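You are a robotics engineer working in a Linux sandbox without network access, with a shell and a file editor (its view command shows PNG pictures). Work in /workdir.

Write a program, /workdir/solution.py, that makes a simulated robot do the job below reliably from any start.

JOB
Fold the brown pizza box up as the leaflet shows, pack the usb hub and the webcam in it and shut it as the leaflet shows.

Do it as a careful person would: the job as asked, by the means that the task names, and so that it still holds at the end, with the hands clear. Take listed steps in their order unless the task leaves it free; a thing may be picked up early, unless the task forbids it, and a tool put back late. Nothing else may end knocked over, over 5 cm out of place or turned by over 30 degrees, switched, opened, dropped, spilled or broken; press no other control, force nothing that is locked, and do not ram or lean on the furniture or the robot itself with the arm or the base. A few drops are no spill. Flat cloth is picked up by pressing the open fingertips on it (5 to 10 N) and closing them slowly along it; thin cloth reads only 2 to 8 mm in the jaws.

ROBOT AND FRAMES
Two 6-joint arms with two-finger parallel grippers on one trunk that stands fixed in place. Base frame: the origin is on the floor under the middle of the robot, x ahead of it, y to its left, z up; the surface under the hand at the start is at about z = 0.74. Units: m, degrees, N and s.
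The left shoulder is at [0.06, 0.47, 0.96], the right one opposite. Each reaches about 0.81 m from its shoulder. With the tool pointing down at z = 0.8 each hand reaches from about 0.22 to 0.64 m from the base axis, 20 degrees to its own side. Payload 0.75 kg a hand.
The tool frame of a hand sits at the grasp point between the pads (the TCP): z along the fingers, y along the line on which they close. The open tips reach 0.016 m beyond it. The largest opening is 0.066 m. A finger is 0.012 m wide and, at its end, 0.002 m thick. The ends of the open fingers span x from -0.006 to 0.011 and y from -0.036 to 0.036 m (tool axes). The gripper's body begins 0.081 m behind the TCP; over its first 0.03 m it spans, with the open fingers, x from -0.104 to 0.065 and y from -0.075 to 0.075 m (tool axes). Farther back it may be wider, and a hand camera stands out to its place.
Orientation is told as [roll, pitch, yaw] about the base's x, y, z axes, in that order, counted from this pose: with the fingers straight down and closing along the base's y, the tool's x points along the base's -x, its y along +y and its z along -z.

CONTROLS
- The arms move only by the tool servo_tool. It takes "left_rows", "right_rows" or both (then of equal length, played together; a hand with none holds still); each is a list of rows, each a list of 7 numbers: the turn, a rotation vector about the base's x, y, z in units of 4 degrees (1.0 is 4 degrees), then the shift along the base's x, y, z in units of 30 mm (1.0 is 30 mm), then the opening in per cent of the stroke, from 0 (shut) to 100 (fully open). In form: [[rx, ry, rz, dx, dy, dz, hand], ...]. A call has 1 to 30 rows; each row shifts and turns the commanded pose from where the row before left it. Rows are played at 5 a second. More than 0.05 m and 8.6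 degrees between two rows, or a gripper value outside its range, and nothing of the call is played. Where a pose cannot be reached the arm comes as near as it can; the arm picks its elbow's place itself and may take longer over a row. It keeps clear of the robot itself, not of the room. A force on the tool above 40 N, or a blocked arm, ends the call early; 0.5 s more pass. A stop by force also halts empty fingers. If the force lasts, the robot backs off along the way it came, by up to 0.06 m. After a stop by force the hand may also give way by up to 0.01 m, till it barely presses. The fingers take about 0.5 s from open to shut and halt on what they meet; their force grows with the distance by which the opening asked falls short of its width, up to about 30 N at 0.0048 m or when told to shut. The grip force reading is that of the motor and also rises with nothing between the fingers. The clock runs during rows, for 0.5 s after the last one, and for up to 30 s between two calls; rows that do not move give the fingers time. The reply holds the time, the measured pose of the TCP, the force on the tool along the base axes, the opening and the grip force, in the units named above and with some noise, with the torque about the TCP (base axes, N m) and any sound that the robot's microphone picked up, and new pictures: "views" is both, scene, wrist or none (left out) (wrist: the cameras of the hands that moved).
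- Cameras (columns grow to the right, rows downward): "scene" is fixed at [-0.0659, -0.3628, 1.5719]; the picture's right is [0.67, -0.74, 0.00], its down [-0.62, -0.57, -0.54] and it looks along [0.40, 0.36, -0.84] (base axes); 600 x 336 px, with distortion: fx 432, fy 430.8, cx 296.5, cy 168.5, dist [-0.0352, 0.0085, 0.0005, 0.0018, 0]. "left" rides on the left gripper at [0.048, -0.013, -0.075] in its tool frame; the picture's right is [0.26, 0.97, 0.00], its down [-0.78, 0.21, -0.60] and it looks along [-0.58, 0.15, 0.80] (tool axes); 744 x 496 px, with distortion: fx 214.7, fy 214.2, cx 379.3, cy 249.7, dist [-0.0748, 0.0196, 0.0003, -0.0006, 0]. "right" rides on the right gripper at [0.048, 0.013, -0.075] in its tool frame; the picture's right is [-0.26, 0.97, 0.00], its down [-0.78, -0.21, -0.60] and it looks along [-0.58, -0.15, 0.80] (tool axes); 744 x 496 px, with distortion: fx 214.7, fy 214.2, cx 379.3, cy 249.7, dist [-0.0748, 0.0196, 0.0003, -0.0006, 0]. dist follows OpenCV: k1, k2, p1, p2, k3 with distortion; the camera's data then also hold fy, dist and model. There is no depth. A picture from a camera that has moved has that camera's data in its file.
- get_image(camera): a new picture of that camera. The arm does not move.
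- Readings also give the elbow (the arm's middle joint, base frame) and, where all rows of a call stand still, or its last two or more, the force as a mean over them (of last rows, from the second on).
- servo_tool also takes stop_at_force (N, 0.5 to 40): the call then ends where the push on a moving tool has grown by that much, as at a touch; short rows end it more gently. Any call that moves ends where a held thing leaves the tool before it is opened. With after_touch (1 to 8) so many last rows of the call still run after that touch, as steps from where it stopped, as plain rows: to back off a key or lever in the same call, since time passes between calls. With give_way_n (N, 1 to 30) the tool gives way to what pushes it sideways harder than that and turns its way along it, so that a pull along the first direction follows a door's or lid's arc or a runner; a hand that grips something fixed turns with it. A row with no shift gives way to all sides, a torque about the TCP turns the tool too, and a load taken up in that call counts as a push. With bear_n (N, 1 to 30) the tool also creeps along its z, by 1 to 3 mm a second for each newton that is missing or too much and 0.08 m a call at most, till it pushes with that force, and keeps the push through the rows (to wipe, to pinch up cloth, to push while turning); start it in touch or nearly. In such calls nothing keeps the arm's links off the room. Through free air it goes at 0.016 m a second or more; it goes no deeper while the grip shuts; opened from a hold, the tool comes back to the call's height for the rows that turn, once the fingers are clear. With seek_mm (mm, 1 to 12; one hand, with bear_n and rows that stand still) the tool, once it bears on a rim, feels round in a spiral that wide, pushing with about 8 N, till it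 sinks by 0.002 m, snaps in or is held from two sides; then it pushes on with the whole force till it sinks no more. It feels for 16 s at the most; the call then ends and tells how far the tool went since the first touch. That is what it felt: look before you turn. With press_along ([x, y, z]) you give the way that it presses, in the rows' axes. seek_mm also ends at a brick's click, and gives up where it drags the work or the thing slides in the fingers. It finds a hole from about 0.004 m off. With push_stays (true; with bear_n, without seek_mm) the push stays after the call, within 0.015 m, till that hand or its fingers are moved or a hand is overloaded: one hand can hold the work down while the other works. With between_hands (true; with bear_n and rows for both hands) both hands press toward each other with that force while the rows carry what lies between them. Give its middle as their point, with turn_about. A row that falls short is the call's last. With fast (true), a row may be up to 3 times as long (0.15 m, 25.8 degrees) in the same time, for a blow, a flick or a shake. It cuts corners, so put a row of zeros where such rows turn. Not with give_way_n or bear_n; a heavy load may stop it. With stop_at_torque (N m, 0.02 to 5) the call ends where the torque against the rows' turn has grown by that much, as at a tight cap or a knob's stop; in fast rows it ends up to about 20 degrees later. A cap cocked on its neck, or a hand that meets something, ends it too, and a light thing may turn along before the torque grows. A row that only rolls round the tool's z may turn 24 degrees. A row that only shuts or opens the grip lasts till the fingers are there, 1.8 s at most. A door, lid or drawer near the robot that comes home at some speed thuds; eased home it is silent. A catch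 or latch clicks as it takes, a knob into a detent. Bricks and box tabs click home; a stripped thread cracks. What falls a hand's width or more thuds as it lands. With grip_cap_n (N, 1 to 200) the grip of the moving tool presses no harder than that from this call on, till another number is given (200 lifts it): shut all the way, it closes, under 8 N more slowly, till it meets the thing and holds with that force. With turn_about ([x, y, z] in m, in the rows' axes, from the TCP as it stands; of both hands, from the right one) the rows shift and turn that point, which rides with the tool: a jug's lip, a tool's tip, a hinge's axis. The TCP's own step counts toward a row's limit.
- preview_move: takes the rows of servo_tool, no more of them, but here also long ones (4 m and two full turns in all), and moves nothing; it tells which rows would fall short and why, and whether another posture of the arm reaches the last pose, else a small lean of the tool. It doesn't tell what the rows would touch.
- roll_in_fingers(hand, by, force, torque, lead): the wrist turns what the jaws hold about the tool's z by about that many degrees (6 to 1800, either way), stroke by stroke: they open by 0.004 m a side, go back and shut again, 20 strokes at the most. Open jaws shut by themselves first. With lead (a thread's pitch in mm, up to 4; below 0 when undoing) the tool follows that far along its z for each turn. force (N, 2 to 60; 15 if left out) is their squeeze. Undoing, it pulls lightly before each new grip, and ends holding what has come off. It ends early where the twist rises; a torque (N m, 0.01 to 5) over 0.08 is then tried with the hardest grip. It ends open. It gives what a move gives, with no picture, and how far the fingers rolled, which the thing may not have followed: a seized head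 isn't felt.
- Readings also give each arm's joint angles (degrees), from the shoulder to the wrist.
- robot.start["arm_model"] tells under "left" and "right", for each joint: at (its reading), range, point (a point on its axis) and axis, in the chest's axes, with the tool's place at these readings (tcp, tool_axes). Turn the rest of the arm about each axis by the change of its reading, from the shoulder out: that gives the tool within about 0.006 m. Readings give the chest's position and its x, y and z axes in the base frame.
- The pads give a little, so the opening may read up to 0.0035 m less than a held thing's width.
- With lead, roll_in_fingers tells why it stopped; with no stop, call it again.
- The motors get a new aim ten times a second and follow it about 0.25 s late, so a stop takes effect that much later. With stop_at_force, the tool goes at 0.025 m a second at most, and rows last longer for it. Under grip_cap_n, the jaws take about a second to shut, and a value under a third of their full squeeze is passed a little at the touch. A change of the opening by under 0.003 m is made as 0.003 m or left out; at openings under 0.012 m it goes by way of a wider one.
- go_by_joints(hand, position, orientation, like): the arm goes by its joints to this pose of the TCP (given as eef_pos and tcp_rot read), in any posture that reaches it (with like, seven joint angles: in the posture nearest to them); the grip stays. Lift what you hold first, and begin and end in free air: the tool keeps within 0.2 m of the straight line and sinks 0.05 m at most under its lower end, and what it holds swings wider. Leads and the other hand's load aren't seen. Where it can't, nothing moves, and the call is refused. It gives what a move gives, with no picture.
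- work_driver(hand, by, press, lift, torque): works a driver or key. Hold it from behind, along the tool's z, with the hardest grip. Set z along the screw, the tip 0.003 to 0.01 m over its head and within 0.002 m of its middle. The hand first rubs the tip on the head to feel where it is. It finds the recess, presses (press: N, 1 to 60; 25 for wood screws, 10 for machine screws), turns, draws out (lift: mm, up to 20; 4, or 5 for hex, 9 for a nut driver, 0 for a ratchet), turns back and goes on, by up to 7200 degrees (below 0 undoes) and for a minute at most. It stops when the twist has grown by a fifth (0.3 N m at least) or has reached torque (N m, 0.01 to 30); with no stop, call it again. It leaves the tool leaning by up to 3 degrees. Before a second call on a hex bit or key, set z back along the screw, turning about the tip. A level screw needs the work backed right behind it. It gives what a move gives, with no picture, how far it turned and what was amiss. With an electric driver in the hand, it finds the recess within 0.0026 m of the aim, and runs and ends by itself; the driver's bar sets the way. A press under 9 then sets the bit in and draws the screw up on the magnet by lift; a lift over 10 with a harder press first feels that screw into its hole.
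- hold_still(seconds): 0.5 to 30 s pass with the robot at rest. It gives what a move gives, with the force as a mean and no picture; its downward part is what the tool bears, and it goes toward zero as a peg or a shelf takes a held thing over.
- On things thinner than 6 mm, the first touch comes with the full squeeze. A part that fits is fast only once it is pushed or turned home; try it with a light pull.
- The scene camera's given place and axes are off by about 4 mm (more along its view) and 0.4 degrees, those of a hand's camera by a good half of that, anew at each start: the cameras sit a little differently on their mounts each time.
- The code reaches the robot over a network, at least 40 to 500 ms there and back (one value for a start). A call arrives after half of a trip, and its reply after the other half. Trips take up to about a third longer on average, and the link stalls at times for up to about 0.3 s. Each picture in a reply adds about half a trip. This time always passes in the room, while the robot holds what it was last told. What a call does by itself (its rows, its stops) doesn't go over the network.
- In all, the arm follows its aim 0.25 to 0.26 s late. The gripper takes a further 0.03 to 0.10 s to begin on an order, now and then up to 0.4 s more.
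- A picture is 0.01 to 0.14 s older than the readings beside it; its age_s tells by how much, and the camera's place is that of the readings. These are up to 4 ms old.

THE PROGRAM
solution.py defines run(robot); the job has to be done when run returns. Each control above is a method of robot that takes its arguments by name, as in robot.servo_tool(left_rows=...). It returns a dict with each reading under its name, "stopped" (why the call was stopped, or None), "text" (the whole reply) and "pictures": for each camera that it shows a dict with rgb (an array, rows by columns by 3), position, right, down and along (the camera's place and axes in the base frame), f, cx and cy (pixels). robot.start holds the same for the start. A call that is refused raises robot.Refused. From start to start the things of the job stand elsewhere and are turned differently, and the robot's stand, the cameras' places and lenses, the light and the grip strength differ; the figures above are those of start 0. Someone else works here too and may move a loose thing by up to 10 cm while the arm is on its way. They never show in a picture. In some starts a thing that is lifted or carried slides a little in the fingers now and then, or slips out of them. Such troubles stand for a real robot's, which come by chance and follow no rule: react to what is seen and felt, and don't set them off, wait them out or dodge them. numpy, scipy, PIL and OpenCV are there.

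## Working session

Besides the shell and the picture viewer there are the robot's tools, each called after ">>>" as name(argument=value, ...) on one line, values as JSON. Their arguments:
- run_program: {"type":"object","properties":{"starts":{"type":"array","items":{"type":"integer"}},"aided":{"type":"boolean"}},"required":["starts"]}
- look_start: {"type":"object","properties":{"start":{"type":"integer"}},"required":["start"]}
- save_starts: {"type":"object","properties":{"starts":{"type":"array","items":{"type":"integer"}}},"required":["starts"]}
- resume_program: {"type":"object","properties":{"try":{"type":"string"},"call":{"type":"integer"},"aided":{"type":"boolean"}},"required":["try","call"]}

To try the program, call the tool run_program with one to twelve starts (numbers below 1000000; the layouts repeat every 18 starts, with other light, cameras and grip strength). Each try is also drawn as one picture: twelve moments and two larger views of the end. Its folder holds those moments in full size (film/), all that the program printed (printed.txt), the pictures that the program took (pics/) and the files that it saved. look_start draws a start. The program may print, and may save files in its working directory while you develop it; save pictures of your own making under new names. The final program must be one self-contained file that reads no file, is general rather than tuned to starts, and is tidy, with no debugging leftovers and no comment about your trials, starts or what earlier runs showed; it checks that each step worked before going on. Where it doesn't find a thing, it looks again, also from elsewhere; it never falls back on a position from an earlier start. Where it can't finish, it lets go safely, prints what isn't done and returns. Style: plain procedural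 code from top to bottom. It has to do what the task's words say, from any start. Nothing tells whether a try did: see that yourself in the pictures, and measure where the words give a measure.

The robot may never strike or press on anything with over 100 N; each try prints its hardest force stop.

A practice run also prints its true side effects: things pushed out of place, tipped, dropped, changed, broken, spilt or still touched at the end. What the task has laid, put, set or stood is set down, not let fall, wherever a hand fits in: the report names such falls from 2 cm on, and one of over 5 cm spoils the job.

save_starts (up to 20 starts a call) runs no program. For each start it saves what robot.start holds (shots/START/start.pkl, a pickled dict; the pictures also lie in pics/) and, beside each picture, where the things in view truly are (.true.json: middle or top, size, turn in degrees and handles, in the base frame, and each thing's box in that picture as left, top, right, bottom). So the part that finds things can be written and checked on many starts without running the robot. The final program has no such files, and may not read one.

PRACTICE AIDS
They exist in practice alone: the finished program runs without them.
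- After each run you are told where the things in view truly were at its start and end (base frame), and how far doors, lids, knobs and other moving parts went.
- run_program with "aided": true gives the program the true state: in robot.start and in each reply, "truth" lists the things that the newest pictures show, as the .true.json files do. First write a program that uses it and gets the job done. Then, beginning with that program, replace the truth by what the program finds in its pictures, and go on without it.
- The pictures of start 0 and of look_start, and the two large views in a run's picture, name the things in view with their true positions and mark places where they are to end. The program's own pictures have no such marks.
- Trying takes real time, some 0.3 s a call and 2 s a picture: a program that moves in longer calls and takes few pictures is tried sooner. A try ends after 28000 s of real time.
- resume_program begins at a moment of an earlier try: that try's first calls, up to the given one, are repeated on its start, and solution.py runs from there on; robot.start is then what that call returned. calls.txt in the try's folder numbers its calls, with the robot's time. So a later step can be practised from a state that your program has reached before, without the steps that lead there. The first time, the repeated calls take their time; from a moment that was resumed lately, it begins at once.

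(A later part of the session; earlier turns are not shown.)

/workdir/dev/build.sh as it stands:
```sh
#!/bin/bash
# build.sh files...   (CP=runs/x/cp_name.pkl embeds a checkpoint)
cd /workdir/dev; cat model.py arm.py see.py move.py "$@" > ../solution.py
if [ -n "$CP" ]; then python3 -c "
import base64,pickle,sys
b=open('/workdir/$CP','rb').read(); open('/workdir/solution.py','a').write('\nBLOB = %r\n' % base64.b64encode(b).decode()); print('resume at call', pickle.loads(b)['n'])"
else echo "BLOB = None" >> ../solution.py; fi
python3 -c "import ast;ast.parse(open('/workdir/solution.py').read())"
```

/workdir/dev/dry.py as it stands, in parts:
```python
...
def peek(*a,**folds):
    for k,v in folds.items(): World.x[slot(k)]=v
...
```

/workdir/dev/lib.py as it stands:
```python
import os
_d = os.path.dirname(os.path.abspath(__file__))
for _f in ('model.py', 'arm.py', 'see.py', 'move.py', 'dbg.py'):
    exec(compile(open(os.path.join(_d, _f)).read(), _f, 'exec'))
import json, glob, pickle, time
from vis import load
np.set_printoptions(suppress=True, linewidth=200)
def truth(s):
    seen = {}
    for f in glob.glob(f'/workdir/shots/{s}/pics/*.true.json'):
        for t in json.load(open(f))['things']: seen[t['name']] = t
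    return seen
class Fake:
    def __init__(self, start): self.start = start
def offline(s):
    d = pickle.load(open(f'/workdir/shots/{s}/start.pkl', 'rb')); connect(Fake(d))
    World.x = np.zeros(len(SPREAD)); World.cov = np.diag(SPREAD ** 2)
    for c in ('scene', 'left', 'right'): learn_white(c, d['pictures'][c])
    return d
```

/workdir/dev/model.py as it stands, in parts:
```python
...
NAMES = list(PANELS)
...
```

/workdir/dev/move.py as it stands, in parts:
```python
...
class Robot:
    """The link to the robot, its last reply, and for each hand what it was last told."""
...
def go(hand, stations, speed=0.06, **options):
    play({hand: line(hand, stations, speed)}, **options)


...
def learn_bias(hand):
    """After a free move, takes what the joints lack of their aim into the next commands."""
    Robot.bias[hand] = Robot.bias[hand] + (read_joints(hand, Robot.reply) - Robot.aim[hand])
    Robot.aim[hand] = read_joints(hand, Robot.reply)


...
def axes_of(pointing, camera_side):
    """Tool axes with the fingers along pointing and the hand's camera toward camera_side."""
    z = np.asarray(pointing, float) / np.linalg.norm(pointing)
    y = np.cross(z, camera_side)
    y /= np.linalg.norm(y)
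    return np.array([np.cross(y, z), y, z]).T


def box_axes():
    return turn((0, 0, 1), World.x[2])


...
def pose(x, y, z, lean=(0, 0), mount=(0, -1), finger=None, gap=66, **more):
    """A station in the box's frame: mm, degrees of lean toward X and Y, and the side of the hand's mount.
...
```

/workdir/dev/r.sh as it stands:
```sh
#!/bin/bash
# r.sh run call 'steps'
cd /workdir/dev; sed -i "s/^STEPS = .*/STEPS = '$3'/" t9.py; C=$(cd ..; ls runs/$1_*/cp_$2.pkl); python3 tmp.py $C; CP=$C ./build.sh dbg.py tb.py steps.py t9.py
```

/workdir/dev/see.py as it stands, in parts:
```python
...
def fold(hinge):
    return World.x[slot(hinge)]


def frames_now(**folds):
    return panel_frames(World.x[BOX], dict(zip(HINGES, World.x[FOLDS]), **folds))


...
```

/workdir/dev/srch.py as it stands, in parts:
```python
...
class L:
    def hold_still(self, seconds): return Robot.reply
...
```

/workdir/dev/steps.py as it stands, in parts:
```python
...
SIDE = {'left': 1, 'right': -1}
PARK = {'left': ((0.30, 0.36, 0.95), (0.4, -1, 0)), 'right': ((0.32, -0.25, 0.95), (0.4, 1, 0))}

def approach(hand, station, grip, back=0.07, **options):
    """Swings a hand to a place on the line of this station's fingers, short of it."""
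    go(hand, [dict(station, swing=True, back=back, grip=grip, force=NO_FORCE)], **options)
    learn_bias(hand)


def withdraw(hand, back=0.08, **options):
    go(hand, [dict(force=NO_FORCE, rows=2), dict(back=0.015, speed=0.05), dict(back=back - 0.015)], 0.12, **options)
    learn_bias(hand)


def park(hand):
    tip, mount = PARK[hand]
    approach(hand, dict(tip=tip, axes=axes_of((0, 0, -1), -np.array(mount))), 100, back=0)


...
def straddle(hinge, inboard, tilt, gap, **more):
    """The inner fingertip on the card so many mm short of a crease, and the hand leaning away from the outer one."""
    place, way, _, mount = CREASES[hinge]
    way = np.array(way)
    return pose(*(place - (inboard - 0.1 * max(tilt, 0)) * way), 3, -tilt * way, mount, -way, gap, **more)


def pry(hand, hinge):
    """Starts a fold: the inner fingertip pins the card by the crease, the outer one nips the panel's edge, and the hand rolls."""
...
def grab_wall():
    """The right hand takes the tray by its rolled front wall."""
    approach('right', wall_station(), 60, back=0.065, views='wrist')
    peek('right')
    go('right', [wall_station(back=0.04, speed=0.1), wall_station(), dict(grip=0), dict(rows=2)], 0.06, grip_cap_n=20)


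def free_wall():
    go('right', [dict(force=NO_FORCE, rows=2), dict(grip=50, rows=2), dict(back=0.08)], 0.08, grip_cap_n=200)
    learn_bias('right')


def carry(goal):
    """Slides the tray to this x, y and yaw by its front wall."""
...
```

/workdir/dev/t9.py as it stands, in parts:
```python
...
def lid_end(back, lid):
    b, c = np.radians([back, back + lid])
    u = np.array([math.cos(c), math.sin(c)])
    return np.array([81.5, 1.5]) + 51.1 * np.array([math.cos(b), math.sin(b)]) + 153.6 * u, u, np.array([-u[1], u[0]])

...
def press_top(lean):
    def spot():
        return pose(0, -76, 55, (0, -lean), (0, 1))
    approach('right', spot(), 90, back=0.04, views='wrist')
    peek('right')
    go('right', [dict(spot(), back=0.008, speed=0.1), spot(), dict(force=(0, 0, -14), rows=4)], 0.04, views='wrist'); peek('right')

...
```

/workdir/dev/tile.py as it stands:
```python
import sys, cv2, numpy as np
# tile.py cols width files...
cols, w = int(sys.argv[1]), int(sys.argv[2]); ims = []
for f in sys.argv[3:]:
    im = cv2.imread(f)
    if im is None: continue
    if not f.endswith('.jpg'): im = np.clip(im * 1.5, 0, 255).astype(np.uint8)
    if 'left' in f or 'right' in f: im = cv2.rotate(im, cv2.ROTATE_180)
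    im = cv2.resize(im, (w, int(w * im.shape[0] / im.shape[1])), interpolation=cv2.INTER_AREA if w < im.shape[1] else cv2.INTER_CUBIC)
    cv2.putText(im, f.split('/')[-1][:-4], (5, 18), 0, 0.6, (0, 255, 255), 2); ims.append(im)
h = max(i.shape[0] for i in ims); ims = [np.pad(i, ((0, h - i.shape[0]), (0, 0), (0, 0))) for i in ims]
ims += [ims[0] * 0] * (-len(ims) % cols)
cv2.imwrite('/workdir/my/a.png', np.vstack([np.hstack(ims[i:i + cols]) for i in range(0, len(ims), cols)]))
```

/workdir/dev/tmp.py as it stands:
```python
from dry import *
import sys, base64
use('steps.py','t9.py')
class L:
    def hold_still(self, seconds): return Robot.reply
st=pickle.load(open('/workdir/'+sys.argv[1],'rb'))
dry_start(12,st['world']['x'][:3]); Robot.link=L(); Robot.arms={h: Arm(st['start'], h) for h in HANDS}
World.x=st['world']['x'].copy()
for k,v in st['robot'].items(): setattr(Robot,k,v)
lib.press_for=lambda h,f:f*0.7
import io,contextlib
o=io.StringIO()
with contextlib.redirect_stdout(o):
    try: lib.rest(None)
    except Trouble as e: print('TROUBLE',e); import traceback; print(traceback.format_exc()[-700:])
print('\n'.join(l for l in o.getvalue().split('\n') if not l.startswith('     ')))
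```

```bash
cd /workdir/dev; python3 rd.py 057 207 218 | cut -c1-150 | grep -v look; python3 tile.py 3 600 ../runs/057_start12/v08[789]_right.jpg ../runs/057_start12/v09[014]_right.jpg
```

```text
207 666s l (6 63 58) miss (6 4 -5) lean (-1 37) w 66 gf 0 F (-7 10 3) cmd (-0 -1 -1) 
208 669s r (-3 -114 94) miss (1 -1 1) lean (-0 -40) w 59 gf 0 F (6 3 -4) cmd (0 0 0) 
209 671s r (-2 -94 118) miss (-2 -0 -4) lean (0 -50) w 50 gf 0 F (-5 -4 2) cmd (0 0 0) 
210 672s r (-1 -84 117) miss (-1 -1 -1) lean (0 -50) w 50 gf 0 F (-7 -3 2) cmd (0 0 0) 
211 676s l (-3 57 59) miss (-3 -2 -5) lean (-0 38) w 66 gf 0 F (-2 8 2) cmd (-0 -4 -1) 
211 676s r (-4 -67 71) miss (-4 1 -1) lean (0 -50) w 50 gf 0 F (-4 -5 4) cmd (0 3 -1) 
212 680s l (-1 48 59) miss (-1 -6 5) lean (-1 27) w 66 gf 0 F (-6 12 9) cmd (-0 -4 -2) 
212 680s r (-4 -71 54) miss (-4 1 -1) lean (1 -49) w 50 gf 1 F (1 -2 0) cmd (0 3 -1) 
213 684s l (-2 48 54) miss (-2 -6 3) lean (-1 23) w 64 gf 1 F (-5 12 19) cmd (-0 -5 -12) 
213 684s r (-4 -64 51) miss (-5 -1 -4) lean (1 -49) w 50 gf 1 F (2 -2 -3) cmd (0 3 -1) 
214 687s l (0 54 44) miss (0 0 -7) lean (-0 21) w 63 gf 1 F (-4 5 5) cmd (-0 -1 -5) 
214 687s r (2 -85 66) miss (1 0 1) lean (-0 -50) w 50 gf 0 F (5 3 -6) cmd (0 0 0) 
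215 689s l (1 55 45) miss (1 1 -2) lean (-0 13) w 63 gf 0 F (-8 13 16) cmd (0 0 -8) 
217 695s l (4 90 149) miss (6 1 -7) lean (-1 13) w 66 gf 0 F (8 -12 -1) cmd (0 0 0) 
```

View /workdir/my/a.png

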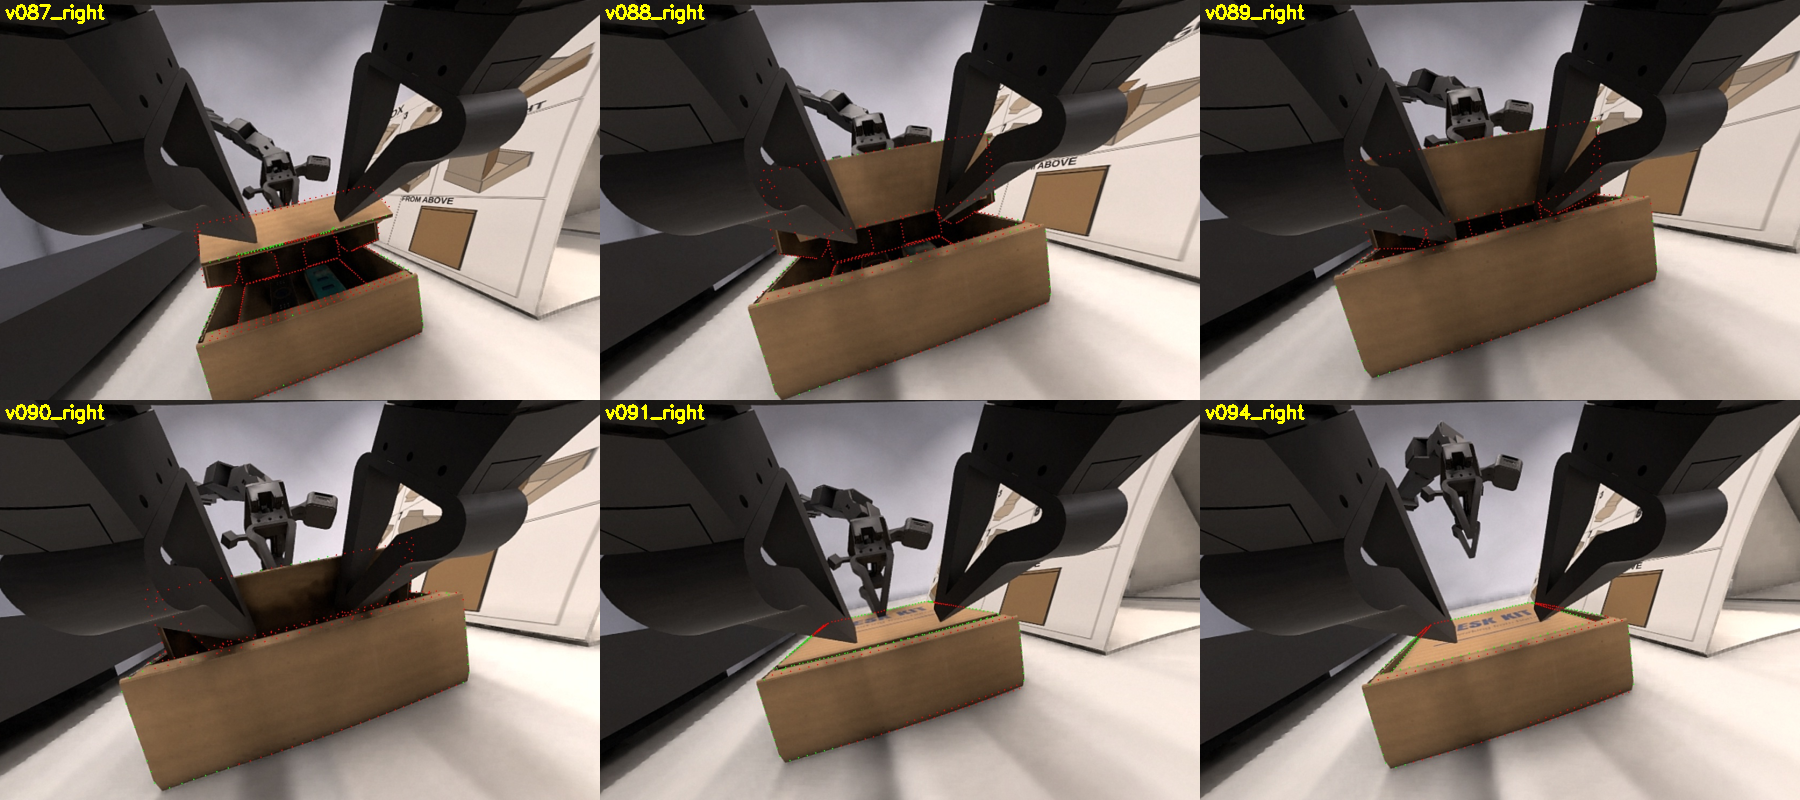

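```bash
cd /workdir/dev; cat >> t9.py <<'E'

def flap_edge(back, lid, flap):
    end, _, _ = lid_end(back, lid)
    a = math.radians(back + lid + flap)
    return end + 42.3 * np.array([math.cos(a), math.sin(a)]) + 1.5 * np.array([math.sin(a), -math.cos(a)])

def pry_flap():
    approach('left', straddle('flap', 8.5, -3, 66), 100, views='wrist'); peek('left')
    for _ in range(5):
        pry('left', 'flap'); peek('left', flap=7)
        if fold('flap') > 4: break

def raise_lid():
    curl = fold('flap')
    slack = (flap_edge(0, 0, curl)[1] - 2.5) / math.cos(math.radians(35))
    def station(back, away=0):
        lid, ramp = min(9, back), math.radians(max(55, back + min(9, back) + curl))
        tip = flap_edge(back, lid, curl) - np.interp(back, (15, 60), (slack, 22)) * np.array([math.cos(ramp), math.sin(ramp)])
        return pose(0, *(tip + (away - 2, 0)), (0, 30), (1, 0), (0, 1), 46, grip=46 / 0.66)
    approach('left', station(0, 12), 70, back=0.03)
    go('left', [station(0, 12), station(0)] + [station(b) for b in (1, 2, 4, 7, 10, 14)], 0.05, views='wrist'); peek('left', back=14, lid=8)
    go('left', [station(b) for b in range(18, 93, 5)] + [dict(rows=10)], 0.1, views='wrist'); peek('left', back=90, lid=9)
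    go('left', [station(b) for b in range(80, 25, -7)] + [dict(shift=box_axes() @ (0, 0.03, -0.005)), dict(back=0.04)], 0.1, views='wrist'); learn_bias('left'); peek('left', back=40, lid=0)

def on_lid(x, y, height):
    """A point given by its place on the flat lid and its height over the lid's mid-plane, and the lid's axes in the base frame."""
    R, p = (a[NAMES.index('lid')] for a in frames_now())
    return p + R @ (x, y, height) / 1000, R

def crease_axes(hinge):
    """A crease's point for the fingers; the ways out along the flat panel, up from the lid, and along the crease toward the hand."""
    s = 1 if '+' in hinge else -1
    point, R = on_lid(10, 286.2, 0) if hinge == 'flap' else on_lid(77 * s, 250, 0)
    return (point, R[:, 1], R[:, 2], -R[:, 0]) if hinge == 'flap' else (point, s * R[:, 0], R[:, 2], R[:, 1])

def pinch_station(hinge, angle, **more):
    point, out, up, along = crease_axes(hinge)
    a, tilt = math.radians(angle), math.radians(60 if hinge == 'flap' else 28)
    panel = math.cos(a) * out + math.sin(a) * up
    side = math.sin(tilt) * along - math.cos(tilt) * panel
    return dict(tip=point + (0.02 if hinge == 'flap' else 0.028) * panel, axes=axes_of(-math.cos(tilt) * along - math.sin(tilt) * panel, side), **more)

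def squeeze_station(hinge, angle, wider=0, **more):
    point, out, up, along = crease_axes(hinge)
    half, tilt = math.radians(90 - angle / 2), math.radians(22)
    middle = math.sin(half) * up - math.cos(half) * out
    gap = min(66, 62 * math.sin(half) + 3 / math.cos(half) + wider)
    return dict(tip=point + (0.031 * math.cos(half) - 0.0045) * middle, axes=axes_of(math.sin(tilt) * middle - math.cos(tilt) * along, middle), grip=gap / 0.66, **more)

def pinch_over(hinge, most):
    """Pinches a panel of the raised lid and turns it about its crease."""
    approach('left', pinch_station(hinge, fold(hinge)), 70, back=0.055, views='wrist'); peek('left')
    rest = fold(hinge)
    go('left', [pinch_station(hinge, rest, back=0.035)], 0.08); learn_bias('left')
    go('left', [pinch_station(hinge, rest), dict(grip=0, rows=1), dict(rows=1)], 0.06, views='wrist'); peek('left')
    go('left', [pinch_station(hinge, a) for a in np.arange(rest + 6, most + 1, 6)] + [dict(rows=5)], 0.2, views='wrist'); peek('left', **{hinge: most})
    go('left', [pinch_station(hinge, a) for a in np.arange(most - 6, 0.6 * (most - 12), -6)] + [dict(grip=50, rows=2), dict(back=0.055, speed=0.08)], 0.2, views='wrist')
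    learn_bias('left'); peek('left', **{hinge: 0.6 * (most - 12)})

def squeeze(hinge, most):
    rest = fold(hinge)
    approach('left', squeeze_station(hinge, rest), 100, back=0.05, views='wrist'); peek('left')
    go('left', [squeeze_station(hinge, rest, 12, speed=0.06)] + [squeeze_station(hinge, a) for a in np.linspace(rest, most, 16)] + [dict(rows=2)], 0.2, views='wrist'); peek('left', **{hinge: most})
    Robot.reply = Robot.link.hold_still(seconds=10)
    go('left', [squeeze_station(hinge, a, 0.2 * (most - a)) for a in np.linspace(most, 85, 8)] + [dict(back=0.055, speed=0.08)], 0.2, views='wrist')
    learn_bias('left'); peek('left', **{hinge: 0.647 * (most - 12)})

def over():
    withdraw('right', 0.04)
    park('left')
    grab_wall()
    carry((0.35, 0.015, -2))
    free_wall()

def over2():
    grab_wall()
    carry((0.39, -0.07, 0))
    free_wall()
    press_top(40)

def p1(): pinch_over('wing+', 125)
def s1(): squeeze('wing+', 152)
def p2(): go('left', [dict(back=0.05)], 0.1); pinch_over('wing-', 125)
def s2(): squeeze('wing-', 152)
def p3(): go('left', [dict(back=0.05)], 0.1); pinch_over('flap', 115)
E
sed -i "s/PARK = {'left': ((0.30, 0.36, 0.95)/PARK = {'left': ((0.30, 0.46, 0.97)/" steps.py
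./r.sh 049 back_ears 'pry_flap raise_lid over pack over2 p1 s1 p2 s2 p3 lower tuck close'
```

```text
pry_flap hands 57 table 66 platform 50 leaflet 78 body-box 64 bend 30 elbow 119 limit 43 calls 7
raise_lid hands 51 table 59 platform 125 leaflet 68 body-box 79 bend 41 elbow 101 limit 44 calls 12
over     hands 278 table 101 platform 87 leaflet 97 body-box 52 bend 34 elbow 47 limit 12 calls 18
   held 0.0
   held 0.0
pack     hands 223 table 89 platform 20 leaflet 102 body-box 41 bend 35 elbow 37 limit 7 calls 34
over2    hands 231 table 81 platform 118 leaflet 63 body-box 52 bend 37 elbow 39 limit 14 calls 40
p1       hands 187 table 100 platform 142 leaflet -55 [l(131 248 141)] body-box 15 bend 34 elbow 40 limit 9 calls 45
s1       hands 256 table 47 platform 203 leaflet -11 [l(66 203 119)] body-box 15 bend 73 elbow 65 limit 26 calls 48
TROUBLE the left hand cannot reach [0.259 0.178 0.881]
 pinch_station(hinge, fold(hinge)), 70, back=0.055, views='wrist'); peek('left')
    ~~~~~~~~^^^^^^^^^^^^^^^^^^^^^^^^^^^^^^^^^^^^^^^^^^^^^^^^^^^^^^^^^^^^^^^^^^^^^^^^^^
  File "steps.py", line 12, in approach
    go(hand, [dict(station, swing=True, back=back, grip=grip, force=NO_FORCE)], **options)
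    ~~^^^^^^^^^^^^^^^^^^^^^^^^^^^^^^^^^^^^^^^^^^^^^^^^^^^^^^^^^^^^^^^^^^^^^^^^^^^^^^^^^^^^
  File "move.py", line 137, in go
    play({hand: line(hand, stations, speed)}, **options)
  File "move.py", line 120, in line
    raise Trouble('the %s hand cannot reach %s' % (hand, np.round(to_tip, 3)))
lib.Trouble: the left hand cannot reach [0.259 0.178 0.881]


resume at call 106
```

```bash
cd /workdir/dev; ls; wc -l *.py; cat r.sh
```

```text
arm.py
brief.sh
build.sh
crop.py
dbg.py
dry.py
fing.py
hand_view.py
lay.py
lib.py
model.py
move.py
old
r.sh
rd.py
reg.py
see.py
srch.py
steps.py
stiff.py
t10.py
t5.py
t6.py
t8.py
t9.py
tb.py
tile.py
tmp.py
vis.py
   60 arm.py
   10 crop.py
  115 dbg.py
   74 dry.py
   53 fing.py
   21 hand_view.py
   19 lay.py
   19 lib.py
  129 model.py
  222 move.py
   18 rd.py
   11 reg.py
  279 see.py
   25 srch.py
  293 steps.py
   12 stiff.py
   23 t10.py
   31 t5.py
   21 t6.py
   23 t8.py
  291 t9.py
   41 tb.py
   13 tile.py
   16 tmp.py
   22 vis.py
 1841 total
#!/bin/bash
# r.sh run call 'steps'
cd /workdir/dev; sed -i "s/^STEPS = .*/STEPS = '$3'/" t9.py; C=$(cd ..; ls runs/$1_*/cp_$2.pkl); python3 tmp.py $C; CP=$C ./build.sh dbg.py tb.py steps.py t9.py
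```

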